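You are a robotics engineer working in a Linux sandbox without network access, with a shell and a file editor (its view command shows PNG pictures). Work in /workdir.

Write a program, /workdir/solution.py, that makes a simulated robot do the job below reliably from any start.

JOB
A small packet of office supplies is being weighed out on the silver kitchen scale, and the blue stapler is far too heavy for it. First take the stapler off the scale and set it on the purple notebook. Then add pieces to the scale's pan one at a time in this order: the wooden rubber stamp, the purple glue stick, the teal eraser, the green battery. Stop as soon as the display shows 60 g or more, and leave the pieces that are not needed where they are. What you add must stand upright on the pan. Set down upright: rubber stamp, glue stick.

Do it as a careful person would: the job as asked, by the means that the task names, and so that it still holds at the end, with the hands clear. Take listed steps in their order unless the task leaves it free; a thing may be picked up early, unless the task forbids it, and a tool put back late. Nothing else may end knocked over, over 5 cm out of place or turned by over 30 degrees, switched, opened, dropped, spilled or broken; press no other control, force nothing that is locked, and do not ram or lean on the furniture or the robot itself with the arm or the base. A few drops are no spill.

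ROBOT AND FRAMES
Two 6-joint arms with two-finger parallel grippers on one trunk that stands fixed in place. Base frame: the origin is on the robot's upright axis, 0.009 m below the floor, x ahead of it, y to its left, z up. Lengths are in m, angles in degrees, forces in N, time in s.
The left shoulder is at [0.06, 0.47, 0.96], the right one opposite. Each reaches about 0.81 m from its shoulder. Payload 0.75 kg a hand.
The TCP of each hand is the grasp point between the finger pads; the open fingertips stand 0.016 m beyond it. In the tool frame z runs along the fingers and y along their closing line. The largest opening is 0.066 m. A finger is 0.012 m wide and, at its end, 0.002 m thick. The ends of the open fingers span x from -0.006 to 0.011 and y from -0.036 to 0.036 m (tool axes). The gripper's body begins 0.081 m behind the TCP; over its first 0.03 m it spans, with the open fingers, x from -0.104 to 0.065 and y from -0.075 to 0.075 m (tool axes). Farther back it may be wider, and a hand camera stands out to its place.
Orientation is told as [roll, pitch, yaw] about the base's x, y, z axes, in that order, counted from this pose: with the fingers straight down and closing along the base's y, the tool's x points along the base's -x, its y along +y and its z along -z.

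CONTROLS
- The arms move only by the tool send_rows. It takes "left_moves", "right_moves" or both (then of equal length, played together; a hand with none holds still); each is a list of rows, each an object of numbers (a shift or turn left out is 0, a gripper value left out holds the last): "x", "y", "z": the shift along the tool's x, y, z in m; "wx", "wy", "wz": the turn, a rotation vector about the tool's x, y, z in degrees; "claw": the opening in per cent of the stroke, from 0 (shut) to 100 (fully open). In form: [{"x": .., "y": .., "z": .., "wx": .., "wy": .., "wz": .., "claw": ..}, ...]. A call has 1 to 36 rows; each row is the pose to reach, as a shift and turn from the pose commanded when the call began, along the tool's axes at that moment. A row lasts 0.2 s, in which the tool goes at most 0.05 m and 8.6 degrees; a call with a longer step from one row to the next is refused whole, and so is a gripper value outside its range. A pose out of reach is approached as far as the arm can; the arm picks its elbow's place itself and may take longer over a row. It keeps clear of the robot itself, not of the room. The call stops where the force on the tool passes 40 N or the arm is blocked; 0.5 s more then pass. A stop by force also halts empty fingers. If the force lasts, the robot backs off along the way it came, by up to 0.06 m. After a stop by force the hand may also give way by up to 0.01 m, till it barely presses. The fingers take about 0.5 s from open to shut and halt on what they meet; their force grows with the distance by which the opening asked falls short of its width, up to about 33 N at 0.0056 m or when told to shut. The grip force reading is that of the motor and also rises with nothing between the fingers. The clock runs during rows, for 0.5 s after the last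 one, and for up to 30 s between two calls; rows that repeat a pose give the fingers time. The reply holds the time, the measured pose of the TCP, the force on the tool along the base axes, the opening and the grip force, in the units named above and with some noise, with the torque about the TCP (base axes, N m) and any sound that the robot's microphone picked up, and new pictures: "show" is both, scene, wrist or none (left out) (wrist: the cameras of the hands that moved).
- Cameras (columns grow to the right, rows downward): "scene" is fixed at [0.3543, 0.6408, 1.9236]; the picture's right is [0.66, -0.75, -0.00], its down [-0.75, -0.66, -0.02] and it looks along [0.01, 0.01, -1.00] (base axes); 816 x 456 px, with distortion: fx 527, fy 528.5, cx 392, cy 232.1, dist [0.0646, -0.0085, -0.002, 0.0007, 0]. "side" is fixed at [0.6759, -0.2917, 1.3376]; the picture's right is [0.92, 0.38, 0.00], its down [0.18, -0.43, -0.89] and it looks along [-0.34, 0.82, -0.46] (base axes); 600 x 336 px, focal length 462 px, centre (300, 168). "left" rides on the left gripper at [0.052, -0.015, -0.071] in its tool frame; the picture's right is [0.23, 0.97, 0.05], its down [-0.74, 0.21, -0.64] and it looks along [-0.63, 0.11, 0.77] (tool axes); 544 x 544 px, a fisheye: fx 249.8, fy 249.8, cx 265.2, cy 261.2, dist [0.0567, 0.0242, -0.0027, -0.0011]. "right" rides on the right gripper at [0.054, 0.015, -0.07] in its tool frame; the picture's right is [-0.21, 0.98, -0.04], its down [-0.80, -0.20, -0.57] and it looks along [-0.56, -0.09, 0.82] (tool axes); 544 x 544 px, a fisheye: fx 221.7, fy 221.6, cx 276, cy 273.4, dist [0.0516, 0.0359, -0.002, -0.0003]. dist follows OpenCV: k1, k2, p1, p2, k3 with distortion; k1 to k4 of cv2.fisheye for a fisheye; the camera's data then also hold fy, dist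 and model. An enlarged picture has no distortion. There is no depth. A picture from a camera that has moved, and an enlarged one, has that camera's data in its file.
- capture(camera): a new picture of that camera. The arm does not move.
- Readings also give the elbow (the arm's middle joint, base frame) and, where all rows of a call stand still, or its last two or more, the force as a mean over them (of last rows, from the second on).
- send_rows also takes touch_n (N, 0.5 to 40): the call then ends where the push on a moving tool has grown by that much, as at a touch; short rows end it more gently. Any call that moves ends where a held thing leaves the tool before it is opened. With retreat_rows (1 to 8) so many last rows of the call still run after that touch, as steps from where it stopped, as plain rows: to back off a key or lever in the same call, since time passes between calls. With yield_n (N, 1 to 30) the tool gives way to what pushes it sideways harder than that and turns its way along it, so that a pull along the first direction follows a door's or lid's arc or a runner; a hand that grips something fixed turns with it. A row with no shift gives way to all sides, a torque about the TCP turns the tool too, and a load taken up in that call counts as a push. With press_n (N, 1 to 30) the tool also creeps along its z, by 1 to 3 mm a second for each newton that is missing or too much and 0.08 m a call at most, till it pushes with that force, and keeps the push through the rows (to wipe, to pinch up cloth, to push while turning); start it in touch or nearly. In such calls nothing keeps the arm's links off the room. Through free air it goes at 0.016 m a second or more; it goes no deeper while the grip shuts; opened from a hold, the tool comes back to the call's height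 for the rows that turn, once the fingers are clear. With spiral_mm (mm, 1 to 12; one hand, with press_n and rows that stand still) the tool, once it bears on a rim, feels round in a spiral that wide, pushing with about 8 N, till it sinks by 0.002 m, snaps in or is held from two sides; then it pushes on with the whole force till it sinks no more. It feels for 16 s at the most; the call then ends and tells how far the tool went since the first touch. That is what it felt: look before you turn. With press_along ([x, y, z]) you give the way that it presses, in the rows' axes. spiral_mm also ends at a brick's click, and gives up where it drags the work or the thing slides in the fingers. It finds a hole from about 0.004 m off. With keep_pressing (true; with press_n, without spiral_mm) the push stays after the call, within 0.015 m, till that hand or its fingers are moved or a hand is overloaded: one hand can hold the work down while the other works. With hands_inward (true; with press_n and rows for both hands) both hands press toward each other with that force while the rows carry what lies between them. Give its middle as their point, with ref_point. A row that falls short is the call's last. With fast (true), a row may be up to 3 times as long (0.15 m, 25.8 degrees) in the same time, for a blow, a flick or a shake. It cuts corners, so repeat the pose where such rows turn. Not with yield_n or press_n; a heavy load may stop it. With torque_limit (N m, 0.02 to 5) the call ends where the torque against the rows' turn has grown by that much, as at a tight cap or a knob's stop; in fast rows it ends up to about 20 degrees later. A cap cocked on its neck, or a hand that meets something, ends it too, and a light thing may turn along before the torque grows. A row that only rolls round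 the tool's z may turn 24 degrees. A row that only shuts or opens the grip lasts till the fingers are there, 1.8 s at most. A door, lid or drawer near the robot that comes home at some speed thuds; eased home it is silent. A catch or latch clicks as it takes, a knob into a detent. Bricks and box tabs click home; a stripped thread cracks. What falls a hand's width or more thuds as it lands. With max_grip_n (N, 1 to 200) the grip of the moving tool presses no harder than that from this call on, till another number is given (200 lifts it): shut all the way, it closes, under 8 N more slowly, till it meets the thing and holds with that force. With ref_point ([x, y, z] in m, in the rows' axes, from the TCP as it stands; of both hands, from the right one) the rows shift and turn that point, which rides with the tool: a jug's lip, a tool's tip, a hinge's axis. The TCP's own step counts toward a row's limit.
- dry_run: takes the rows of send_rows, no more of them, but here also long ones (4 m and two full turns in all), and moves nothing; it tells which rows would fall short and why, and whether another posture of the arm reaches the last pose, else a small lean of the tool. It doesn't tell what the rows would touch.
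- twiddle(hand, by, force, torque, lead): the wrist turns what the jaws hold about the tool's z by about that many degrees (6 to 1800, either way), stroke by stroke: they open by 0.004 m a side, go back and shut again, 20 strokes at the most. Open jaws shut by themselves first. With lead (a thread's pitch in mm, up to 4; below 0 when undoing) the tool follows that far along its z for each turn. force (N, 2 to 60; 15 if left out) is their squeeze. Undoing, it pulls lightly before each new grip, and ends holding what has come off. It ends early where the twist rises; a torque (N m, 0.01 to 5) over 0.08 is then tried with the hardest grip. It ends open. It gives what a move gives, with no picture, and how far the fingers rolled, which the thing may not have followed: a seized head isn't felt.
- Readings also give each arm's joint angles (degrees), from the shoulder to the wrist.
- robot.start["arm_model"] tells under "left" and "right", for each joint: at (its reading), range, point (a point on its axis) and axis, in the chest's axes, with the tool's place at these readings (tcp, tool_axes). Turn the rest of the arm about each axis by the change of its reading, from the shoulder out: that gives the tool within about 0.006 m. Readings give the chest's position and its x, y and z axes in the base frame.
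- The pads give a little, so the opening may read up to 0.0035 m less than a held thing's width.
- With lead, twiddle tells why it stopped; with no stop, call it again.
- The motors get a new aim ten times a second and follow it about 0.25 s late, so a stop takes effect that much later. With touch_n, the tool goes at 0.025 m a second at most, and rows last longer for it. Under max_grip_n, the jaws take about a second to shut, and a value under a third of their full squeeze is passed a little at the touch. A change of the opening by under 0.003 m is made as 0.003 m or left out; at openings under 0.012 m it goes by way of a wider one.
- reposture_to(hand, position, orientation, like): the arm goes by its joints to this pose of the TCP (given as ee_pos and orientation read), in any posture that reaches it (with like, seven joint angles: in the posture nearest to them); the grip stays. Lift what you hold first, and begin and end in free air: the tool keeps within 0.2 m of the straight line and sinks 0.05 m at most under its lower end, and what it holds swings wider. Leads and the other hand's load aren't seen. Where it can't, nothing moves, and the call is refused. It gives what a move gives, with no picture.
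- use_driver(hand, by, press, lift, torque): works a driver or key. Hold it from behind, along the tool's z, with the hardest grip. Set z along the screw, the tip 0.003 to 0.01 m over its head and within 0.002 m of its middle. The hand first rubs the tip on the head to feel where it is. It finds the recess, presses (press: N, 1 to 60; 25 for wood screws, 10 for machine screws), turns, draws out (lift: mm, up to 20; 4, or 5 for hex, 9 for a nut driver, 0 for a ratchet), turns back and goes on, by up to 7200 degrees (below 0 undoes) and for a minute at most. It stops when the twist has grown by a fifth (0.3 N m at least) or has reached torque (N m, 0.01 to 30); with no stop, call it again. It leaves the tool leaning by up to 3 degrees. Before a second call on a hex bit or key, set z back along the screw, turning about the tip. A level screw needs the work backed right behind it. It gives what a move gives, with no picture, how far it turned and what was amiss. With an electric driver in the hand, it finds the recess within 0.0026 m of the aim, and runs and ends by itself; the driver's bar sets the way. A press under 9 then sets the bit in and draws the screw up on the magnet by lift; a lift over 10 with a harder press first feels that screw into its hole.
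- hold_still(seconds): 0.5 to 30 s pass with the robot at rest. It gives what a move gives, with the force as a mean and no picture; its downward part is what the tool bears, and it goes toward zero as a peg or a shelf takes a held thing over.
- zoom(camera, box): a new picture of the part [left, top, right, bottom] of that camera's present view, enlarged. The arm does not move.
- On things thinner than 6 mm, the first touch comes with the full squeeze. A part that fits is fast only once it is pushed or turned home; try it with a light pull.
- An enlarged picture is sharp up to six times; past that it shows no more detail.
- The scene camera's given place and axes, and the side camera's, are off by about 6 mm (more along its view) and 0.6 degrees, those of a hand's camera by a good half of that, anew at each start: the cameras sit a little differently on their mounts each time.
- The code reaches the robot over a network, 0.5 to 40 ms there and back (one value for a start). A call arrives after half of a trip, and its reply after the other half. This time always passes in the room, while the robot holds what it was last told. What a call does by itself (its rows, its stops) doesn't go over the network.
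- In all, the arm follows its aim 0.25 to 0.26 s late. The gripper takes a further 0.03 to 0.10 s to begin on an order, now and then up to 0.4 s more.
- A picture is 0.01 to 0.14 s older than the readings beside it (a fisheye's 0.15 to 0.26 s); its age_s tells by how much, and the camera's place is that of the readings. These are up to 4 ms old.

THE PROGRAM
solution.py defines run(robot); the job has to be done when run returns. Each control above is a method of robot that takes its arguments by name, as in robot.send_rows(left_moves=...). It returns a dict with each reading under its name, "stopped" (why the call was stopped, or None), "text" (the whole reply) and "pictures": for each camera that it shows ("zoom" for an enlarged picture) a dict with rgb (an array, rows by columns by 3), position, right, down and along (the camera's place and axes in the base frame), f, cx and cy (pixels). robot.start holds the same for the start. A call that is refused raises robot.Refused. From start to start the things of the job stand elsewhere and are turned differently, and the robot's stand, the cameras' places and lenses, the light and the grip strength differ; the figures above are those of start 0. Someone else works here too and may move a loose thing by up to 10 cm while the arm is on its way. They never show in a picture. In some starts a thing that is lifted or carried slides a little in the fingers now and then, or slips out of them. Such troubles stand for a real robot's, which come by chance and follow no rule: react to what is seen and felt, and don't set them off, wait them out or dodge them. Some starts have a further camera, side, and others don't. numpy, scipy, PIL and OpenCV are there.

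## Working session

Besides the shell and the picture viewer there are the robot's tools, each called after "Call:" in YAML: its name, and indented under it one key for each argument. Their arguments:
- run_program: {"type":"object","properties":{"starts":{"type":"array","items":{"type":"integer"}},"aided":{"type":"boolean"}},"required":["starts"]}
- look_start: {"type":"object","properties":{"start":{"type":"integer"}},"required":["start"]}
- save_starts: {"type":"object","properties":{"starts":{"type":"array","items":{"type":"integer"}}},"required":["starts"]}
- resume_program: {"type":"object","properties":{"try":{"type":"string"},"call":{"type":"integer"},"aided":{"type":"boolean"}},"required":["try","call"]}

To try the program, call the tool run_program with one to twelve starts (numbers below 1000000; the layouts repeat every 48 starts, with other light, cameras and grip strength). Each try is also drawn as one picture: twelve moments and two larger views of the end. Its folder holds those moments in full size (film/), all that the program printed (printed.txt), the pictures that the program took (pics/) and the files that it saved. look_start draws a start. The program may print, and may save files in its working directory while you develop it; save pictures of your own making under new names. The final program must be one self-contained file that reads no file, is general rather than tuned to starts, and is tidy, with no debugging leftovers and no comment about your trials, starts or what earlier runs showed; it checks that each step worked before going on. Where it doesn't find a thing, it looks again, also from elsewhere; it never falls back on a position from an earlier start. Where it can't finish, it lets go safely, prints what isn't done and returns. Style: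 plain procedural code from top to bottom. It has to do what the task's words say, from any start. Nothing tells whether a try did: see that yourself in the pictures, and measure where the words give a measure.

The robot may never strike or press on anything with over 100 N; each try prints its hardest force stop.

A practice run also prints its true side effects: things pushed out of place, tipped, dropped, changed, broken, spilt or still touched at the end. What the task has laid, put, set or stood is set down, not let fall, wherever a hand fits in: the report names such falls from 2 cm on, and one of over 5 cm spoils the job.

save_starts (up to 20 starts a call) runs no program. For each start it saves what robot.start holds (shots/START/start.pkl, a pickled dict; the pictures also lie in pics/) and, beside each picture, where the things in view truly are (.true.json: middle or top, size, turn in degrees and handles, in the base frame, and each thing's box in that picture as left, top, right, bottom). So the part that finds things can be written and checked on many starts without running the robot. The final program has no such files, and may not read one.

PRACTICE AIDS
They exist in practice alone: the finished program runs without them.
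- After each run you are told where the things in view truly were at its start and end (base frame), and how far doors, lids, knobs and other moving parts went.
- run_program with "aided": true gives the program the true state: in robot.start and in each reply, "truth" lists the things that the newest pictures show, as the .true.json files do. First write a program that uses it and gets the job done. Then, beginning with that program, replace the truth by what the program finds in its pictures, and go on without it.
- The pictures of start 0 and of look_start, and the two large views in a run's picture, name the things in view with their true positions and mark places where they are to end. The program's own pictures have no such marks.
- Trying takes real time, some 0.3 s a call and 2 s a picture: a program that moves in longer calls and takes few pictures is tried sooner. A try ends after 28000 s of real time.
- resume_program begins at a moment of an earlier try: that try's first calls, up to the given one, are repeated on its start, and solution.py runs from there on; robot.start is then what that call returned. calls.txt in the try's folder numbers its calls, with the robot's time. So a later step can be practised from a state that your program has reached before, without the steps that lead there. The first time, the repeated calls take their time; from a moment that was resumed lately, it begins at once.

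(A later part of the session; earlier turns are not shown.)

```bash
cd /workdir && ls && wc -l src/*.py && cat src/10_geom.py src/20_shapes.py src/30_camera.py
```

```text
an1.py
an2.py
an3.py
an4.py
an5.py
an6.py
an7.py
an8.py
dev.py
ed.py
exp
pics
runs
sheet.py
shots
solution.py
src
start0
tmp
trace.py
   70 src/10_geom.py
   70 src/20_shapes.py
  104 src/30_camera.py
  129 src/40_fit.py
  131 src/50_arm.py
  118 src/60_find.py
  147 src/70_plan.py
   80 src/80_look.py
  849 total
import cv2
import numpy as np
from scipy import ndimage
from scipy.spatial import ConvexHull
from scipy.spatial.transform import Rotation

# ---------------------------------------------------------------- poses

UP = np.array([0.0, 0.0, 1.0])


def shift(x=0.0, y=0.0, z=0.0):
    pose = np.eye(4)
    pose[:3, 3] = x, y, z
    return pose


def turn(axis, degrees):
    i, j = {"x": (1, 2), "y": (2, 0), "z": (0, 1)}[axis]
    c, s = np.cos(np.radians(degrees)), np.sin(np.radians(degrees))
    pose = np.eye(4)
    pose[i, i], pose[i, j], pose[j, i], pose[j, j] = c, -s, s, c
    return pose


def frame(axes, origin):
    pose = np.eye(4)
    pose[:3, :3], pose[:3, 3] = axes, origin
    return pose


def inverse(pose):
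    return frame(pose[:3, :3].T, -pose[:3, :3].T @ pose[:3, 3])


def apply(pose, points):
    return np.asarray(points) @ pose[:3, :3].T + pose[:3, 3]


def unit(vectors):
    return vectors / (np.linalg.norm(vectors, axis=-1, keepdims=True) + 1e-12)


def nudge(step, pivot):
    """The motion that turns by step[3:] (radians) about pivot and shifts by step[:3]."""
    axes = Rotation.from_rotvec(step[3:]).as_matrix()
    return frame(axes, pivot + step[:3] - axes @ pivot)


def difference(a, b):
    """The shift and the turn (radians) that lead from pose a to pose b."""
    return np.r_[b[:3, 3] - a[:3, 3], Rotation.from_matrix(b[:3, :3] @ a[:3, :3].T).as_rotvec()]


def between(a, b, share):
    return nudge(share * difference(a, b), a[:3, 3]) @ a


def wrap(degrees):
    return (degrees + 180.0) % 360.0 - 180.0


def bearing(vector):
    return np.degrees(np.arctan2(vector[1], vector[0]))


def tilt(pose):
    return np.degrees(np.arccos(np.clip(pose[2, 2], -1, 1)))


# ---------------------------------------------------------------- shapes
# A shape is a list of convex parts. Sizes are given in mm from the middle of the foot.


def part(colour, points):
    points = np.asarray(points, float) / 1000
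    hull = ConvexHull(points)
    points = points[hull.vertices]
    middle = (points.min(0) + points.max(0)) / 2
    return {"colour": colour, "points": points, "planes": np.unique(hull.equations.round(6), axis=0),
            "middle": middle, "radius": np.linalg.norm(points - middle, axis=1).max()}


def slab(colour, length, width, low, high, corner=0.5, x=0, y=0):
    arc = np.radians([0, 30, 60, 90] if corner > 1 else [45])
    return part(colour, [(x + i * (length / 2 - corner + corner * np.cos(a)),
                          y + j * (width / 2 - corner + corner * np.sin(a)), z)
                         for i in (-1, 1) for j in (-1, 1) for a in arc for z in (low, high)])


def lathe(colour, profile, x=0, y=0):
    return part(colour, [(x + r * np.cos(a), y + r * np.sin(a), z)
                         for r, z in profile for a in np.radians(np.arange(0, 360, 22.5))])


def prism(colour, width, profile, rounding=0):
    ball = rounding * unit(np.indices((3, 3, 3)).reshape(3, -1).T - 1)
    return part(colour, np.vstack([ball + (i * (width / 2 - rounding), y, z) for y, z in profile for i in (-1, 1)]))


SHAPES = {
    "scale": [slab("steel", 168, 218, 17, 18, 18),
              slab("display", 60, 24, 18, 18.4, y=-86),
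              lathe("black", [(9, 18), (9, 20)], x=55, y=-86),
              slab(None, 168, 218, 0, 17, 18)],
    "notebook": [slab("purple", 148, 210, 12, 13, 4), slab(None, 146, 208, 0, 12)],
    "stapler": [prism("blue", 31, [(-66.5, 38), (-66.5, 52.5), (-22, 52.5), (67.5, 38.5), (67.5, 37.5)], 3.5),
                prism("blue", 38, [(-75, 0), (-75, 2), (-62, 7), (75, 7.5), (75, 0)]),
                slab(None, 22, 32, 55, 56.2, y=-42),
                prism(None, 20, [(-63, 21), (-63, 35), (66, 35), (66, 21)]),
                prism(None, 29, [(35, 10), (55, 32), (73, 32), (74, 10)])],
    "stamp": [lathe("wood", [(7.2, 36), (12.5, 50), (15.6, 57), (16.1, 63), (14.6, 69), (10, 74), (4, 77.5)]),
              lathe("wood", [(8.5, 15), (7.2, 36)]),
              slab("wood", 62, 30.5, 4, 15, 3),
              slab(None, 58, 27, 0, 4)],
    "glue stick": [lathe("purple", [(12.2, 58), (12.2, 93), (10.5, 96), (5, 97)]),
                   lathe("white", [(12, 0), (12, 58)]),
                   lathe("trim", [(12.1, 15), (12.1, 18)])],
    "eraser": [slab("teal", 39, 22.5, 0, 12, x=-10), slab("white", 62, 21.5, 0, 11.5)],
    "battery": [lathe("green", [(7.2, 0), (7.2, 49.5)])],
}

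# The ways in which each thing can rest on a flat top, with its middle over the origin.
RESTS = {name: [np.eye(4)] for name in SHAPES}
RESTS["stapler"] += [shift(z=0.019) @ turn("y", side) @ shift(z=-0.025) for side in (-95, 95)]
RESTS["stamp"] += [shift(z=0.016) @ turn("x", 90) @ shift(z=-0.035), shift(z=0.024) @ turn("y", 108) @ shift(z=-0.035)]
RESTS["glue stick"] += [shift(z=0.0122) @ turn("y", 90) @ shift(z=-0.048)]
RESTS["battery"] += [shift(z=0.0072) @ turn("y", 90) @ shift(z=-0.025)]


def fingers(opening):
    """The two fingers in the tool's axes, with the links behind them that hide the view."""
    inward = (66 - 1000 * opening) / 2
    blade = [(-1.1, 32.5, 15.3), (8.5, 32.5, 15.3), (-1.1, 34.3, 15.3), (8.5, 34.3, 15.3),
             (-15.5, 36.4, -25), (16, 36.4, -25), (-16, 48.6, -25), (17.7, 48.6, -25)]
    link = [(x, y, z) for x in (-30, 26) for y in (37, 56 + inward) for z in (-22, -62)]
    return [part(colour, (np.array(points) + [0, -inward, 0.3 * inward]) * [1, side, 1])
            for side in (-1, 1) for colour, points in (("black", blade), (None, link))]


# ---------------------------------------------------------------- cameras


def make_view(picture):
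    """A picture with its camera's pose and its colours as brightness and two ratios, in logs."""
    view = dict(picture)
    axes = np.array([picture["right"], picture["down"], picture["along"]]).T
    view["pose"] = frame(Rotation.from_matrix(axes).as_matrix(), picture["position"])
    logs = np.log(cv2.GaussianBlur(picture["rgb"].astype(np.float32), (0, 0), 0.7) + 8)
    view["colours"] = np.dstack([logs.mean(2), logs[..., 0] - logs[..., 1], logs[..., 2] - logs[..., 1]])
    return view


def project(view, points):
    x, y, z = np.moveaxis(apply(inverse(view["pose"]), points), -1, 0)
    if view.get("model") == "fisheye":
        r = np.hypot(x, y) + 1e-12
        angle = np.minimum(np.arctan2(r, z), 1.7)
        gain = angle * np.polyval([*view["dist"][::-1], 1], angle ** 2) / r
        u, v = x * gain, y * gain
    else:
        k1, k2, p1, p2, k3 = view.get("dist", np.zeros(5))
        x, y = x / np.maximum(z, 1e-3), y / np.maximum(z, 1e-3)
        rr = np.minimum(x * x + y * y, 2.0)
        gain = np.polyval([k3, k2, k1, 1], rr)
        u = x * gain + 2 * p1 * x * y + p2 * (rr + 2 * x * x)
        v = y * gain + 2 * p2 * x * y + p1 * (rr + 2 * y * y)
    return np.stack([view["cx"] + view["f"] * u, view["cy"] + view.get("fy", view["f"]) * v], -1)


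def in_picture(view, pixels, margin=2):
    rows, columns = view["rgb"].shape[:2]
    inside = ((pixels >= margin) & (pixels <= [columns - 1 - margin, rows - 1 - margin])).all(-1)
    if view.get("model") == "fisheye":
        inside &= np.linalg.norm(pixels - [view["cx"], view["cy"]], axis=-1) < 1.12 * view["f"] - margin
    return inside


def sample(image, pixels):
    pixels = np.asarray(pixels, np.float32)
    if pixels.ndim == 2:
        return sample(image, pixels[None])[0]
    return cv2.remap(image, pixels, None, cv2.INTER_LINEAR, borderMode=cv2.BORDER_REPLICATE)


def first_hit(piece, eye, targets):
    """Where rays from the eye enter a convex part, as a share of the way to their targets."""
    rays = targets - eye
    hit = np.full(len(rays), np.inf)
    to_middle = piece["middle"] - eye
    near = to_middle @ to_middle - (unit(rays) @ to_middle) ** 2 < piece["radius"] ** 2
    if near.any():
        slope = rays[near] @ piece["planes"][:, :3].T + 1e-15
        share = -(piece["planes"][:, :3] @ eye + piece["planes"][:, 3]) / slope
        enter = np.where(slope < 0, share, -np.inf).max(1)
        leave = np.where(slope > 0, share, np.inf).min(1)
        hit[near] = np.where((enter < leave) & (enter > 0), enter, np.inf)
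    return hit


def silhouette(piece, eye, spacing):
    """Points along a part's outline as the eye sees it, and the outward direction at each."""
    rays = piece["points"] - eye
    ahead = unit(unit(rays).mean(0))
    depth = rays @ ahead
    if depth.min() < 0.005:
        return np.zeros((0, 3)), np.zeros((0, 3))
    across = unit(np.cross(ahead, np.eye(3)[np.abs(ahead).argmin()]))
    flat = np.stack([rays @ across, rays @ np.cross(ahead, across)], 1) / depth[:, None]
    ring = rays[cv2.convexHull(flat.astype(np.float32), returnPoints=False)[:, 0]]
    following = np.roll(ring, -1, 0)
    ends = np.r_[0, np.cumsum(np.linalg.norm(unit(following) - unit(ring), axis=1))]
    count = int(np.clip(ends[-1] / spacing, 16, 90))
    place = np.interp((np.arange(count) + 0.5) / count * ends[-1], ends, np.arange(len(ends)))
    edge = place.astype(int)
    outward = unit(np.cross(following, ring))
    return eye + ring[edge] + (following - ring)[edge] * (place - edge)[:, None], outward[edge]


def outline(view, bodies, screens=()):
    """The visible outline of bodies (pairs of shape and pose): points, outward directions, colours."""
    eye = view["pose"][:3, 3]
    parts = [(piece, pose) for shape, pose in bodies for piece in shape]
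    points, outward, owner = [np.zeros((0, 3))], [np.zeros((0, 3))], []
    for index, (piece, pose) in enumerate(parts):
        if piece["colour"]:
            spots, normals = silhouette(piece, apply(inverse(pose), eye), 4 / view["f"])
            points.append(apply(pose, spots))
            outward.append(normals @ pose[:3, :3].T)
            owner += [index] * len(spots)
    points, outward, owner = np.vstack(points), np.vstack(outward), np.array(owner, int)
    parts += [(piece, pose) for shape, pose in screens for piece in shape]
    colours = np.array([piece["colour"] for piece, _ in parts], object)
    keep = in_picture(view, project(view, points))
    points, outward, owner = points[keep], outward[keep], owner[keep]
    aside = outward * np.linalg.norm(points - eye, axis=1, keepdims=True) * 1.5 / view["f"]
    probes = np.vstack([points - aside, points + aside])
    hits = np.array([first_hit(piece, apply(inverse(pose), eye), apply(inverse(pose), probes)) for piece, pose in parts])
    inside, outside = np.split(hits, 2, axis=1)
    keep = (colours[inside.argmin(0)] == colours[owner]) & (outside.min(0) > 0.99)
    keep &= np.isinf(outside.min(0)) | (colours[outside.argmin(0)] != colours[owner])
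    return points[keep], outward[keep], colours[owner[keep]]
```

```bash
cd /workdir && cat src/40_fit.py src/50_arm.py
```

```text
# ---------------------------------------------------------------- colours and outline fitting


def ramp(values, low, high):
    return np.clip((values - low) / (high - low), 0, 1).astype(np.float32)


def commonest(colours):
    """The colour in the densest cluster of hues."""
    colours = colours[::max(1, len(colours) // 600)]
    close = np.linalg.norm(colours[:, None, 1:] - colours[None, :, 1:], axis=2) < 0.05
    return np.median(colours[close[close.sum(1).argmax()]], 0)


def classify(view, desk, grey):
    """Gives the view a soft mask for each colour, from how desk and neutral grey look in it."""
    light = view["colours"][..., 0] - desk[0]
    red, blue = np.moveaxis(cv2.GaussianBlur(view["colours"], (0, 0), 0.6)[..., 1:] - grey[1:], -1, 0)
    desk_red, desk_blue = desk[1:] - grey[1:]
    hue, strength = np.degrees(np.arctan2(blue, red)), np.hypot(red, blue)
    off_desk = np.hypot(red - desk_red, blue - desk_blue)
    masks = {name: ramp(np.abs(wrap(hue - middle)), width + 8, width - 4) * ramp(strength, 0.5 * least, 1.2 * least)
             for name, middle, width, least in [("purple", 60, 30, 0.17), ("blue", 137, 25, 0.11),
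                                                ("teal", 180, 14, 0.2), ("green", 214, 20, 0.18),
                                                ("wood", -54, 24, 0.25), ("display", 214, 35, 0.05)]}
    masks["wood"] *= ramp(red - desk_red - 0.3 * (blue - desk_blue), 0.05, 0.13)
    masks["steel"] = masks["white"] = ramp(off_desk / (strength + off_desk + 1e-6), 0.4, 0.65) * ramp(strength, 0.2, 0.12)
    masks["trim"] = masks["purple"]
    masks["black"] = ramp(light, -0.6, -1.0)
    masks["desk"] = ramp(off_desk / (strength + off_desk + 1e-6), 0.5, 0.38) * ramp(off_desk, 0.25, 0.17) * ramp(light, -1.2, -0.9)
    view.update(masks=masks, desk=desk, grey=grey, blurred={})


def mask_at(view, colours, pixels, blur=0):
    """The mask of each point's own colour at its pixels (points run along the first axis)."""
    values = np.zeros(pixels.shape[:-1], np.float32)
    for colour in set(colours):
        if (colour, blur) not in view["blurred"]:
            mask = view["masks"][colour]
            view["blurred"][colour, blur] = cv2.GaussianBlur(mask, (0, 0), blur) if blur else mask
        values[colours == colour] = sample(view["blurred"][colour, blur], pixels[colours == colour])
    return values


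def picture_motion(view, points, outward, pivot):
    """Pixels of outline points, their normals, and how they move with a shift and a turn about pivot."""
    pixels = project(view, points)
    by_shift = np.stack([(project(view, points + 1e-5 * axis) - pixels) / 1e-5 for axis in np.eye(3)], -1)
    by_turn = np.cross((points - pivot)[:, None], by_shift)
    tangent = unit(np.einsum("nij,nj->ni", by_shift, np.cross(points - view["pose"][:3, 3], outward)))
    return pixels, tangent[:, ::-1] * [1, -1], np.concatenate([by_shift, by_turn], -1)


def find_edges(view, pixels, normals, colours, reach):
    """The distance along each normal to the nearest clear edge of that colour, and how clear it is."""
    steps = np.arange(-reach - 3, reach + 4)
    lines = pixels[:, None] + normals[:, None] * steps[:, None]
    rgb = ndimage.gaussian_filter1d(sample(view["rgb"], lines).astype(float), 0.7, axis=1)
    mask = mask_at(view, colours, lines)
    change = rgb[:, 2:] - rgb[:, :-2]
    slope = np.linalg.norm(change - 0.5 * change.mean(2, keepdims=True), axis=2)[:, 1:-1]
    slope /= rgb.mean((1, 2))[:, None] + 10
    step = np.clip((mask[:, :-6] + mask[:, 1:-5] - mask[:, 5:-1] - mask[:, 6:]) / 2, 0.25 * (colours == "white")[:, None], 1)
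    before, here, after = slope[:, :-2], slope[:, 1:-1], slope[:, 2:]
    clear = (here >= before) * (here >= after) * here / (here + 0.06) * ramp(step, 0.05, 0.5)
    best = (clear * (1 - 0.35 * np.abs(steps[3:-3]) / reach)).argmax(1)
    at = np.arange(len(best)), best
    fine = (after[at] - before[at]) / (4 * here[at] - 2 * after[at] - 2 * before[at] + 1e-9)
    return best - reach + np.clip(fine, -0.5, 0.5), clear[at]


def search(view, bodies, screens, pivot, spread):
    """A wide random search for the motion (in units of spread) that lays the outlines on their colours."""
    points, outward, colours = outline(view, bodies, screens)
    if len(points) < 8:
        return np.zeros(6)
    pixels, normals, motion = picture_motion(view, points, outward, pivot)
    motion = motion @ spread
    random = np.random.default_rng(0)
    mean, root = np.zeros(6), np.eye(6) * 1.3
    for blur in (8, 8, 4, 4, 2, 2):
        tries = mean + random.normal(size=(400, 6)) @ root.T
        moved = pixels[:, None] + np.swapaxes(motion @ tries.T, 1, 2)
        gap = normals[:, None] * (blur + 1)
        contrast = mask_at(view, colours, moved - gap, blur) - mask_at(view, colours, moved + gap, blur)
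        best = tries[np.argsort(0.003 * (tries ** 2).sum(1) - contrast.mean(0))[:40]]
        mean, root = best.mean(0), np.linalg.cholesky(np.cov(best.T) * 1.5 + 1e-4 * np.eye(6))
    return mean


def fit(view, bodies, screens, pivot, spread, wide=False):
    """The common motion of the bodies that lays their outlines on the picture's edges.

    The columns of spread are the motions (shift, then turn about pivot) that count as one standard deviation.
    """
    amount = search(view, bodies, screens, pivot, spread) if wide else np.zeros(6)
    for reach in (10, 6, 4, 3):
        move = nudge(spread @ amount, pivot)
        points, outward, colours = outline(view, [(shape, move @ pose) for shape, pose in bodies], screens)
        if len(points) < 8:
            break
        pixels, normals, motion = picture_motion(view, points, outward, apply(move, pivot))
        distance, clear = find_edges(view, pixels, normals, colours, reach)
        rows = np.einsum("ni,nij->nj", normals, motion) @ spread
        change = np.zeros(6)
        for width in (reach, reach / 2, reach / 3, reach / 3):
            weights = clear / (1 + ((distance - rows @ change) / width) ** 2) ** 2 / 4
            change = np.linalg.solve(rows.T * weights @ rows + np.eye(6), rows.T @ (weights * distance) - amount)
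        amount += change
    return nudge(spread @ amount, pivot)


def agreement(view, bodies, screens=(), slack=0.001):
    """The share of the visible outline that lies on an edge of its colour, and the number of points."""
    points, outward, colours = outline(view, bodies, screens)
    sure = (colours != "white") & (colours != "trim")
    if sure.sum() < 6:
        return 0.0, 0
    pixels, normals, _ = picture_motion(view, points, outward, np.zeros(3))
    allowed = np.clip(slack * view["f"] / np.linalg.norm(points - view["pose"][:3, 3], axis=1), 0.5, 4) + 0.8
    distance, clear = find_edges(view, pixels, normals, colours, int(allowed.max()) + 2)
    return float(((np.abs(distance) < allowed) & (clear > 0.2))[sure].mean()), int(sure.sum())


def spread_of(shift_mm, turn_degrees, axes=np.eye(3)):
    sizes = np.r_[np.ones(3) * shift_mm / 1000, np.radians(np.ones(3) * turn_degrees)]
    return np.kron(np.eye(2), axes) * sizes


# ---------------------------------------------------------------- arms

SHOULDERS = {"left": np.array([0.06, 0.47, 0.96]), "right": np.array([0.06, -0.47, 0.96])}
UPPER_ARM, FOREARM, WRIST_TO_TCP = 0.3059, 0.30, 0.20
FULL_OPENING = 0.066
ROW_KEYS = ("x", "y", "z", "wx", "wy", "wz")


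def hand_pose(point, yaw=0.0, lean=0.0):
    """The tool at a point, its fingers leaning from straight down toward the direction yaw."""
    return shift(*point) @ turn("z", yaw) @ turn("y", 180 - lean)


def wrist_of(hand, poses):
    return poses[..., :3, 3] - WRIST_TO_TCP * poses[..., :3, 2] - SHOULDERS[hand]


def joints_for(hand, poses):
    """Waist, shoulder, elbow and the three wrist angles (degrees) for one tool pose or many."""
    wrist = wrist_of(hand, poses)
    x, y, z = np.moveaxis(wrist, -1, 0)
    elbow = np.arccos(np.clip(((wrist ** 2).sum(-1) - UPPER_ARM ** 2 - FOREARM ** 2) / (2 * UPPER_ARM * FOREARM), -1, 1))
    waist = np.arctan2(y, x)
    shoulder = np.arctan2(np.hypot(x, y), z) - np.arctan2(FOREARM * np.sin(elbow), UPPER_ARM + FOREARM * np.cos(elbow))
    forearm = (Rotation.from_rotvec(np.multiply.outer(waist, UP))
               * Rotation.from_rotvec(np.multiply.outer(shoulder + elbow, [0, 1, 0]))).as_matrix()
    rest = np.swapaxes(forearm, -1, -2) @ poses[..., :3, :3]
    return np.degrees(np.stack([waist, shoulder, elbow, np.arctan2(rest[..., 1, 2], rest[..., 0, 2]),
                                np.arccos(np.clip(rest[..., 2, 2], -1, 1)),
                                np.arctan2(rest[..., 2, 1], -rest[..., 2, 0])], -1))


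def pose_for(hand, joints):
    return (shift(*SHOULDERS[hand]) @ turn("z", joints[0]) @ turn("y", joints[1]) @ shift(z=UPPER_ARM)
            @ turn("y", joints[2]) @ shift(z=FOREARM) @ turn("z", joints[3]) @ turn("y", joints[4])
            @ turn("z", joints[5]) @ shift(z=WRIST_TO_TCP))


def lag(joints, sense, load):
    """How far each soft joint trails its aim (degrees), from weight and from friction against its last motion."""
    lever = (UPPER_ARM * np.sin(np.radians(joints[1])) + FOREARM * np.sin(np.radians(joints[1] + joints[2]))) / 0.6
    weight = np.array([0, -lever * (1.85 + 2.8 * load), -0.27, 0, 0, 0])
    friction = np.array([0.15, lever * (1.4 + 2.1 * load), 0.47, 0.13, 0.28, 0.19])
    return weight + 0.85 * friction * sense


def note(job, reply):
    """Keeps the readings of a reply."""
    for hand in SHOULDERS:
        if hand + "_ee_pos" in reply:
            axes = Rotation.from_euler("xyz", reply[hand + "_orientation"], degrees=True).as_matrix()
            job[hand]["pose"] = frame(axes, reply[hand + "_ee_pos"]) @ turn("y", 180)
            job[hand]["opening"] = reply[hand + "_opening"]


def send(job, hand, aims, claw=None, **options):
    """Sends a hand through commanded poses. Tells whether it got through without a stop."""
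    arm, steps = job[hand], []
    for before, aim in zip([arm["aim"]] + aims, aims):
        gap = difference(before, aim)
        count = int(max(np.linalg.norm(gap[:3]) / 0.045, np.degrees(np.linalg.norm(gap[3:])) / 7)) + 1
        steps += [between(before, aim, (index + 1) / count) for index in range(count)]
    while steps:
        rows = []
        for aim in steps[:36]:
            gap = difference(np.eye(4), inverse(arm["aim"]) @ aim)
            if np.linalg.norm(gap[3:]) > 1.6:
                break
            rows.append(dict(zip(ROW_KEYS, np.r_[gap[:3], np.degrees(gap[3:])].tolist())))
            if claw is not None:
                rows[-1]["claw"] = claw
        reply = job["robot"].send_rows(**{hand + "_moves": rows}, **options)
        note(job, reply)
        if reply["stopped"]:
            arm.update(aim=arm["pose"], sense=np.array([0, 1, 0.6, 0, 0, 0]))
            return False
        arm["aim"], steps = steps[len(rows) - 1], steps[len(rows):]
    return True


def glide(job, hand, goals, step=0.02):
    """Moves the tool, as its motors read it, in straight lines through the goals, leading each joint by its lag."""
    arm, aims = job[hand], []
    joints = joints_for(hand, arm["pose"])
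    expected = joints + lag(joints, arm["sense"], arm["load"])
    lead = (joints_for(hand, arm["aim"]) - expected) * [1, 1, 1, 0, 0, 0]
    twist = inverse(pose_for(hand, expected + lead)) @ arm["aim"]
    for before, goal in zip([arm["pose"]] + goals, goals):
        gap = difference(before, goal)
        count = int(max(np.linalg.norm(gap[:3]), 0.2 * np.linalg.norm(gap[3:])) / step) + 1
        for index in range(count):
            wanted = joints_for(hand, between(before, goal, (index + 1) / count))
            arm["sense"] = np.clip(arm["sense"] + (wanted - joints) / 0.06, -1, 1)
            aims.append(pose_for(hand, wanted + lag(wanted, arm["sense"], arm["load"]) + lead) @ twist)
            joints = wanted
    return send(job, hand, aims + aims[-1:])


def move(job, hand, goals, step=0.02, tolerance=0.002):
    """Glides through the goals and corrects what is left at the last one. Tells whether it got there."""
    for _ in range(4):
        if not glide(job, hand, goals, step):
            return False
        gap = difference(job[hand]["pose"], goals[-1])
        if np.linalg.norm(gap[:3]) < tolerance and np.linalg.norm(gap[3:]) < 8 * tolerance:
            break
        goals = goals[-1:]
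    return np.linalg.norm(gap[:3]) < tolerance + 0.004


def swing(job, hand, goal):
    """Takes the empty hand to a goal on an arc round its shoulder, high over the desk."""
    ends = [job[hand]["pose"], goal]
    ends = [shift(z=max(0.0, job["level"] + 0.19 - pose[2, 3])) @ pose for pose in ends]
    first, last = (joints_for(hand, pose) for pose in ends)
    way = []
    for share in np.linspace(0, 1, 7):
        waist = turn("z", first[0] + share * (last[0] - first[0]))
        axes = (waist @ between(turn("z", -first[0]) @ ends[0], turn("z", -last[0]) @ ends[1], share))[:3, :3]
        wrist = SHOULDERS[hand] + wrist_of(hand, pose_for(hand, first + share * (last - first)))
        way.append(frame(axes, wrist + WRIST_TO_TCP * axes[:, 2]))
    return move(job, hand, way + [goal], step=0.03, tolerance=0.008)


def grip(job, hand, opening, **options):
    """Works the fingers while the arm stands free of strain."""
    arm = job[hand]
    joints = joints_for(hand, arm["pose"])
    return send(job, hand, [arm["aim"]] * 3, claw=100 * opening / FULL_OPENING, **options)
```

```bash
cd /workdir && cat src/60_find.py src/70_plan.py src/80_look.py
```

```text
# ---------------------------------------------------------------- finding things

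CELL = 0.005
PLAN_CORNER = np.array([-0.1, -1.35])
PLAN_SIZE = np.array([220, 540])
PLAN = PLAN_CORNER + CELL * np.moveaxis(np.indices(PLAN_SIZE), 0, -1)
TRUNK, TRUNK_TOP = (PLAN[..., 0] < 0.185) & (np.abs(PLAN[..., 1]) < 0.605), 0.835
WORKSPACE = (PLAN[..., 0] > 0.18) & (np.hypot(PLAN[..., 0] - 0.06, np.abs(PLAN[..., 1]) - 0.47) < 0.85)


def cells_of(points):
    return np.clip(np.rint((points[..., :2] - PLAN_CORNER) / CELL), 0, PLAN_SIZE - 1).astype(np.int32)


def at_height(places, height):
    return np.concatenate([places, np.full(places.shape[:-1] + (1,), height)], -1)


def shadow(eye, points, height):
    """Where the lines from the eye through the points meet a level plane."""
    return eye[:2] + (points - eye)[..., :2] * (height - eye[2]) / np.minimum((points - eye)[..., 2:], -0.01)


def bodies_of(job, without=()):
    return [(SHAPES[name], pose) for name, pose in job["things"].items() if name not in without]


def level_under(job, name, pose):
    """The height of the top that a thing at this place would rest on."""
    for support, half, top in (("scale", (0.085, 0.11), 0.018), ("notebook", (0.074, 0.105), 0.013)):
        if name not in ("scale", "notebook") and support in job["things"]:
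            if (np.abs((inverse(job["things"][support]) @ pose)[:2, 3]) < half).all():
                return job["level"] + top
    return job["level"]


def likely_places(job, view, name):
    """The middles of the patches in a view that have a thing's main colour and about its size."""
    main = SHAPES[name][0]
    height = job["level"] + main["middle"][2]
    pixels = project(view, at_height(PLAN, height))
    mask = sample(view["masks"][main["colour"]], pixels) * in_picture(view, pixels)
    if name == "scale":
        mask = np.maximum(mask, sample(view["masks"]["blue"], pixels))
    if name == "glue stick" and "notebook" in job["things"]:
        ground = at_height(shadow(view["pose"][:3, 3], at_height(PLAN, height), job["level"]), job["level"])
        mask *= (np.abs(apply(inverse(job["things"]["notebook"]), ground)[..., :2]) > (0.084, 0.115)).any(-1)
    size = 0.4 * np.sqrt(np.prod(np.sort(np.ptp(main["points"], axis=0))[1:])) / CELL
    blobs = (cv2.GaussianBlur(mask, (0, 0), size) - cv2.GaussianBlur(mask, (0, 0), 1.8 * size)) * WORKSPACE
    peaks = (blobs == ndimage.maximum_filter(blobs, int(3 * size) + 5)) & (blobs > 0.03)
    return at_height(PLAN[peaks][np.argsort(-blobs[peaks])[:4]], height)


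def guesses(job, view, name, place):
    """The poses near a place whose coloured silhouettes best cover those colours in the view."""
    shape, eye = SHAPES[name], view["pose"][:3, 3]
    span = np.ptp(np.vstack([piece["points"] for piece in shape]), axis=0).max()
    cell, half, play = span / 60, 75, 25
    patch = place[:2] + cell * (np.moveaxis(np.indices([2 * (half + play) + 1] * 2), 0, -1) - half - play)
    pixels = project(view, at_height(patch, place[2]))
    colours = sorted({piece["colour"] for piece in shape} - {None})
    votes = [(sample(view["masks"][colour], pixels) - 0.4) * in_picture(view, pixels) for colour in colours]
    if name == "scale":
        votes[-1] = np.maximum(votes[-1], sample(view["masks"]["blue"], pixels) - 0.4)
    found = []
    for rest in RESTS[name]:
        tried = []
        for yaw in range(0, 360, 10):
            pose = shift(z=level_under(job, name, shift(*place))) @ turn("z", yaw) @ rest
            middle = apply(pose, shape[0]["middle"])
            pose[:2, 3] += shadow(eye, place, middle[2]) - middle[:2]
            drawn = np.zeros([2 * half + 1] * 2, np.uint8)
            for piece in sorted(shape, key=lambda piece: round(apply(pose, piece["middle"])[2], 4)):
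                corners = np.rint((shadow(eye, apply(pose, piece["points"]), place[2]) - place[:2]) / cell + half)
                cv2.fillConvexPoly(drawn, cv2.convexHull(corners[:, ::-1].astype(np.int32)),
                                   ([None] + colours).index(piece["colour"]))
            score = sum(cv2.matchTemplate(vote, np.float32(drawn == index + 1), cv2.TM_CCORR)
                        * (0.15 if colours[index] == "white" else 1) for index, vote in enumerate(votes))
            pose[:2, 3] += cell * (np.array(np.unravel_index(score.argmax(), score.shape)) - play)
            tried.append((score.max(), pose))
        best = int(np.argmax([score for score, _ in tried]))
        found += [tried[best], tried[best - 18]]
    most = max(score for score, _ in found)
    return [(score / most, pose) for score, pose in found if score > 0.7 * most]


def refine(view, name, pose, screens, play_mm, height_mm=0):
    """Shifts and turns a thing on its top till its outline fits. Gives the pose and how well it agrees."""
    spread = spread_of((play_mm, play_mm, height_mm), (0, 0, 2 * play_mm))
    pose = fit(view, [(SHAPES[name], pose)], screens, pose[:3, 3], spread, wide=not height_mm) @ pose
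    return pose, agreement(view, [(SHAPES[name], pose)], screens)[0]


def match(job, view, name, place):
    """The best fitting pose of a thing near a place, and how well it agrees with the view."""
    screens = bodies_of(job, without=[name])
    fits = [(*refine(view, name, pose, screens, 3), cover) for cover, pose in guesses(job, view, name, place)]
    return max(fits, key=lambda result: result[1] + 2 * result[2], default=(None, 0.0))[:2]


def colours_at(view, points):
    pixels = project(view, points)
    return sample(cv2.GaussianBlur(view["colours"], (0, 0), 1.5), pixels)[in_picture(view, pixels)]


def scene_view(job, picture):
    """The view of the overhead camera, its colours judged against the desk and the robot's own grey."""
    view = make_view(picture)
    middle = shadow(view["pose"][:3, 3], apply(view["pose"], UP), job["level"])
    ahead = colours_at(view, at_height(PLAN[WORKSPACE & (np.linalg.norm(PLAN - middle, axis=2) < 0.45)], job["level"]))
    ahead = ahead[ahead[:, 0] > np.percentile(ahead[:, 0], 75) - 0.7]
    warmth = ahead[:, 1] - 2 * ahead[:, 2]
    desk = commonest(ahead[warmth > np.median(warmth)])
    trunk = colours_at(view, at_height(PLAN[TRUNK], TRUNK_TOP))
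    classify(view, desk, commonest(trunk) if len(trunk) > 100 else desk + [0, -0.07, 0.28])
    return view


# ---------------------------------------------------------------- planning

PAN = shift(y=0.018, z=0.018)
PAN_HALF = np.array([0.073, 0.070])
COVER = shift(z=0.013)
COVER_HALF = np.array([0.074, 0.105])
PAD = shift(x=-0.003)
HOPELESS = 30.0
PIECES = ["stamp", "glue stick", "eraser", "battery"]

# Points on the open hand in the tool's axes (mm), each with the room that it needs below it.
HAND_POINTS = np.array(
    [(x, y, 15, 1) for x in (-1, 9) for y in (-35, -17, 17, 35)]
    + [(x, y, -25, 5) for x in (-17, 17) for y in (-49, -25, 25, 49)]
    + [(x, y, -60, 10) for x in (-30, 26) for y in (-58, 58)]
    + [(62, y, -62, 12) for y in (-22, 0, 22)]
    + [(x, y, -81, 12) for x in (-70, -35, 0, 35, 65) for y in (-75, -50, -25, 0, 25, 50, 75)]
    + [(x, y, z, 12) for x in (-104, 65) for y in (-40, -13, 13, 40) for z in (-85, -111, -135)]
    + [(x, y, z, 12) for x in (-50, 50) for y in (-30, 0, 30) for z in (-160, -190, -220)]) / 1000


def grasps_of(name, lying):
    """The tool's poses on a thing with their costs, and the turns of the thing that are alike to the fingers."""
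    if name == "stapler":
        return [(hand_pose((0, -0.0003 * lean, 0.042), 90 + askew, lean) @ PAD, abs(askew) / 8)
                for lean in (0, 15, 25, 35, 43, 50, 56) for askew in (-14, -7, 0, 7, 14)], (0, 180)
    if name == "eraser":
        return [(hand_pose((-0.0002 * lean, 0, 0.019 - 0.00005 * lean), 0, lean) @ PAD, 0)
                for lean in (0, 15, 25, 35, 42)], (0, 180)
    height = {"stamp": 0.058, "glue stick": 0.066, "battery": 0.042}[name]
    yaws, alike = (range(0, 180, 30), (0, 180)) if name == "stamp" else ((0,), range(0, 360, 15))
    leans, backs = (range(-130, 140, 10), (0.003, 0.011)) if lying else (range(0, 70, 10), (0.003,))
    return [(hand_pose((0, 0, height), yaw, lean) @ shift(z=-back) @ PAD, 60 * back)
            for yaw in yaws for lean in leans for back in backs], alike


def height_maps(job, without):
    """The top of whatever stands at each place but for one thing, widened by a tight and by a generous margin."""
    heights = np.where(TRUNK, TRUNK_TOP, job["clutter"] + job["level"])
    for name, pose in job["things"].items():
        for piece in SHAPES[name] if name != without else ():
            points, covered = apply(pose, piece["points"]), np.zeros(heights.shape, np.uint8)
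            cv2.fillConvexPoly(covered, cv2.convexHull(cells_of(points)[:, ::-1].copy()), 1)
            heights = np.maximum(heights, covered * points[:, 2].max())
    return [cv2.dilate(heights, cv2.getStructuringElement(cv2.MORPH_ELLIPSE, (size, size))) for size in (5, 11)]


def overlap(heights, poses, points):
    """How far the points, riding on each pose, reach below the tops of things."""
    places = points[:, :3] @ np.swapaxes(poses[:, :3, :3], 1, 2) + poses[:, None, :3, 3]
    cells = cells_of(places)
    return (heights[cells[..., 0], cells[..., 1]] + points[:, 3] - places[..., 2]).max(1)


def crowding(maps, poses, points):
    return sum(weight * ramp(overlap(heights, poses, points), 0, 0.012) for heights, weight in zip(maps, (12, 2)))


def body_points(name, room):
    """Points spread through a thing's box, in the form of HAND_POINTS."""
    corners = np.vstack([piece["points"] for piece in SHAPES[name]])
    sides = [np.linspace(low, high, int((high - low) / 0.025) + 2) for low, high in zip(corners.min(0), corners.max(0))]
    return np.stack(np.meshgrid(*sides, room), -1).reshape(-1, 4)


def awkwardness(job, maps, hand, poses):
    """The cost of tool poses: for stretch, for joints near their ends, and for lack of room round the hand."""
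    costs = np.full(len(poses), np.inf)
    wrists = wrist_of(hand, poses)
    reach = np.linalg.norm(wrists, axis=1)
    able = (reach < 0.58) & (np.hypot(*wrists[:, :2].T) > 0.15) & (poses[:, 2, 2] < -0.3) & (np.abs(poses[:, 2, 1]) < 0.14)
    if able.any():
        poses, reach, joints = poses[able], reach[able], np.abs(joints_for(hand, poses[able]))
        lean = np.degrees(np.arccos(np.clip(-poses[:, 2, 2], -1, 1)))
        costs[able] = (np.interp(reach, (0.17, 0.25, 0.48, 0.54, 0.56, 0.58), (3, 0, 0, 0.6, 1.5, 5))
                       + np.interp(lean, (0, 30, 45, 60, 72), (0, 0.15, 0.4, 1.2, 3))
                       + np.interp(joints[:, 3], (0, 100, 150, 170), (0, 0.3, 1.5, 99))
                       + np.interp(joints[:, 4], (5, 12, 22, 105, 118, 124), (99, 2, 0, 0, 2, 99))
                       + np.interp(joints[:, 5], (0, 150, 172), (0, 0.4, 99))
                       + crowding(maps, poses, HAND_POINTS)
                       + 99 * (overlap(np.full(PLAN_SIZE, job["level"]), poses, HAND_POINTS) > 0.004))
    return costs


def placings(job, maps, name, support):
    """Poses for a thing on the notebook, the scale's pan or the desk, with their costs."""
    now = job["things"][name]
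    rests = [np.eye(4)]
    if support == "desk":
        spots = [shift(now[0, 3] + x, now[1, 3] + y, job["level"])
                 for x in np.arange(-0.33, 0.1, 0.03) for y in np.arange(-0.3, 0.31, 0.03)]
        if tilt(now) > 45:
            rests.append(shift(-now[0, 3], -now[1, 3], -level_under(job, name, now)) @ now)
    else:
        top = job["things"][support] @ (PAN if support == "scale" else COVER)
        spots = [top @ shift(x, y) for x in np.linspace(-0.045, 0.045, 7) for y in np.linspace(-0.045, 0.045, 7)]
    turns = np.array([turn("z", yaw) @ rest for rest in rests for yaw in range(0, 360, 15)])
    poses = (np.array(spots)[:, None] @ turns).reshape(-1, 4, 4)
    points = body_points(name, -0.002)
    cells = cells_of(np.linspace(now[:3, 3], poses[:, :3, 3], 30))
    costs = (3 * crowding(maps, poses, points) + 2 * np.linalg.norm(poses[:, :3, 3] - now[:3, 3], axis=1)
             + 20 * np.maximum(maps[1][cells[..., 0], cells[..., 1]].max(0) - job["level"] - 0.02, 0))
    if support != "desk":
        local = inverse(top) @ poses
        extent = np.abs(points[:, :3] @ np.swapaxes(local[:, :2, :3], 1, 2) + local[:, None, :2, 3]).max(1)
        if support == "scale":
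            costs += np.interp((extent - PAN_HALF).max(1), (-0.02, -0.01, -0.005, 0), (0, 0.3, 1, 99))
            eye, display = job["eye"], apply(job["things"]["scale"], SHAPES["scale"][1]["middle"])
            sight = display + np.linspace(0, points[:, 2].max(), 5)[:, None] * (eye - display) / (eye - display)[2]
            costs += 3 * (np.linalg.norm(poses[:, None, :2, 3] - sight[:, :2], axis=2).min(1) < 0.04)
            if name == "stamp" and "glue stick" in job["things"]:
                costs += 25 * (0.045 + local[:, :2, 3] @ unit((inverse(top) @ job["things"]["glue stick"])[:2, 3]))
        else:
            costs += 12 * np.hypot(*local[:, :2, 3].T) + np.interp((extent - COVER_HALF).max(1), (-0.012, 0.004, 0.02), (0, 1, 10))
    return poses[costs < 10], costs[costs < 10]


def plan(job, name, support):
    """The best hand, grasp and goal for the tool; by way of the desk where no one grasp serves both ends."""
    maps = height_maps(job, name)
    grasps, alike = grasps_of(name, tilt(job["things"][name]) > 45)
    starts = np.array([job["things"][name] @ turn("z", yaw) for yaw in alike])
    goals, goal_costs = placings(job, maps, name, support)
    if not len(goals):
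        return None
    ways, best = [], {"cost": HOPELESS}
    for hand in SHOULDERS:
        for grasp, extra in grasps:
            taking = awkwardness(job, maps, hand, starts @ grasp) + extra
            setting = awkwardness(job, maps, hand, goals @ grasp) + goal_costs
            take = starts[taking.argmin()] @ grasp
            if min(taking.min(), setting.min()) < HOPELESS:
                ways.append((hand, grasp, take, taking.min(), setting.min() + extra))
            total = taking.min() + setting + np.abs(joints_for(hand, goals @ grasp) - joints_for(hand, take))[:, 3] ** 2 / 8000
            if total.min() < best["cost"]:
                best = {"cost": total.min(), "hand": hand, "take": take, "put": goals[total.argmin()] @ grasp, "on": support}
    if best["cost"] > 5:
        stops, stop_costs = placings(job, maps, name, "desk")
        halts = [awkwardness(job, maps, hand, stops @ grasp) for hand, grasp, *_ in ways]
        onward = np.min([halt + way[4] for halt, way in zip(halts, ways)], 0, initial=np.inf)
        for halt, (hand, grasp, take, taking, _) in zip(halts, ways):
            total = 3 + taking + halt + stop_costs + onward
            if total.min(initial=np.inf) < best["cost"]:
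                best = {"cost": total.min(), "hand": hand, "take": take, "put": stops[total.argmin()] @ grasp, "on": "desk"}
    return best if best["cost"] < HOPELESS else None


# ---------------------------------------------------------------- looking with a hand


def true_pose(arm):
    """Where the tool is among the things: its reading, put right by what its camera last saw."""
    return arm["offset"] @ arm["pose"] @ arm["twist"]


def as_read(arm, pose):
    return inverse(arm["offset"]) @ pose @ inverse(arm["twist"])


def hand_bodies(arm):
    """The fingers, then what they hold."""
    held = [(SHAPES[arm["holds"]], true_pose(arm) @ arm["held"])] if arm["holds"] else []
    return [(fingers(arm["opening"]), true_pose(arm))] + held


def plain_colour(view, points, screens):
    """The commonest colour of those points that are in plain view, or None."""
    eye = view["pose"][:3, 3]
    for shape, pose in screens:
        for piece in shape:
            points = points[first_hit(piece, apply(inverse(pose), eye), apply(inverse(pose), points)) > 0.97]
    colours = colours_at(view, points) if len(points) else np.zeros((0, 3))
    colours = colours[(colours[:, 0] > 3.6) & (colours[:, 0] < 5.45)]
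    return commonest(colours) if len(colours) > 60 else None


def hand_view(job, hand):
    """A picture of the hand's camera. The first one also settles how the camera sits, from the fingers in it."""
    arm = job[hand]
    view = make_view(job["robot"].capture(camera=hand)["pictures"][hand])
    tool, screens = true_pose(arm), hand_bodies(arm)
    view["pose"] = tool @ arm.get("mount", inverse(arm["pose"]) @ view["pose"])
    bare = PLAN[job["bare"] & (np.linalg.norm(PLAN - tool[:2, 3], axis=2) < 0.25)]
    plate = apply(job["things"]["scale"] @ PAN, np.mgrid[-0.06:0.06:20j, -0.06:0.06:20j, 0:1].reshape(3, -1).T)
    for name, points in (("desk", at_height(bare, job["level"])), ("grey", plate)):
        colour = plain_colour(view, points, screens + bodies_of(job, without=[arm["holds"]]))
        if colour is not None:
            arm[name] = colour
    desk = arm.get("desk", job["scene"]["desk"])
    classify(view, desk, arm.get("grey", desk + job["scene"]["grey"] - job["scene"]["desk"]))
    if "mount" not in arm:
        view["pose"] = inverse(fit(view, screens, [], view["pose"][:3, 3], spread_of(3, 0.3), wide=True)) @ view["pose"]
        arm["mount"] = inverse(tool) @ view["pose"]
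    return view


def look(job, hand, play_mm, play_degrees):
    """Takes a picture with the hand and learns from the things in it where the hand truly is."""
    arm = job[hand]
    view = hand_view(job, hand)
    tool, bodies = true_pose(arm), bodies_of(job, without=[arm["holds"]])
    spread = spread_of(play_mm, play_degrees * np.array([1, 1, 1.5]), tool[:3, :3])
    back = inverse(fit(view, bodies, hand_bodies(arm), tool[:3, 3], spread, wide=True))
    tool, view["pose"] = back @ tool, back @ view["pose"]
    arm["offset"] = shift(*(tool[:3, 3] - arm["pose"][:3, 3]))
    arm["twist"] = inverse(arm["offset"] @ arm["pose"]) @ tool
    return view


def refit_held(job, hand, view):
    """Finds the held thing in the fingers, where it may have slid. Gives how well its outline agrees."""
    arm = job[hand]
    tool, (hand_body, (shape, before)) = true_pose(arm), hand_bodies(arm)
    spread, tried = spread_of((4, 1.5, 4), (3, 5, 3), tool[:3, :3]), []
    for drop, swivel in ((0, 0), (0.008, 0), (0.003, 10), (0.003, -10), (0.017, 0), (0.03, 0)):
        pose = nudge(np.r_[-drop * UP, np.radians(swivel) * tool[:3, 1]], tool[:3, 3]) @ before
        for _ in range(3):
            pose = fit(view, [(shape, pose)], [hand_body], tool[:3, 3], spread, wide=True) @ pose
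        tried.append((agreement(view, [(shape, pose)], [hand_body])[0], pose))
        if tried[-1][0] > 0.85:
            break
    score, pose = max(tried, key=lambda result: result[0])
    if score > 0.4:
        arm["held"] = inverse(tool) @ pose
    return score
```

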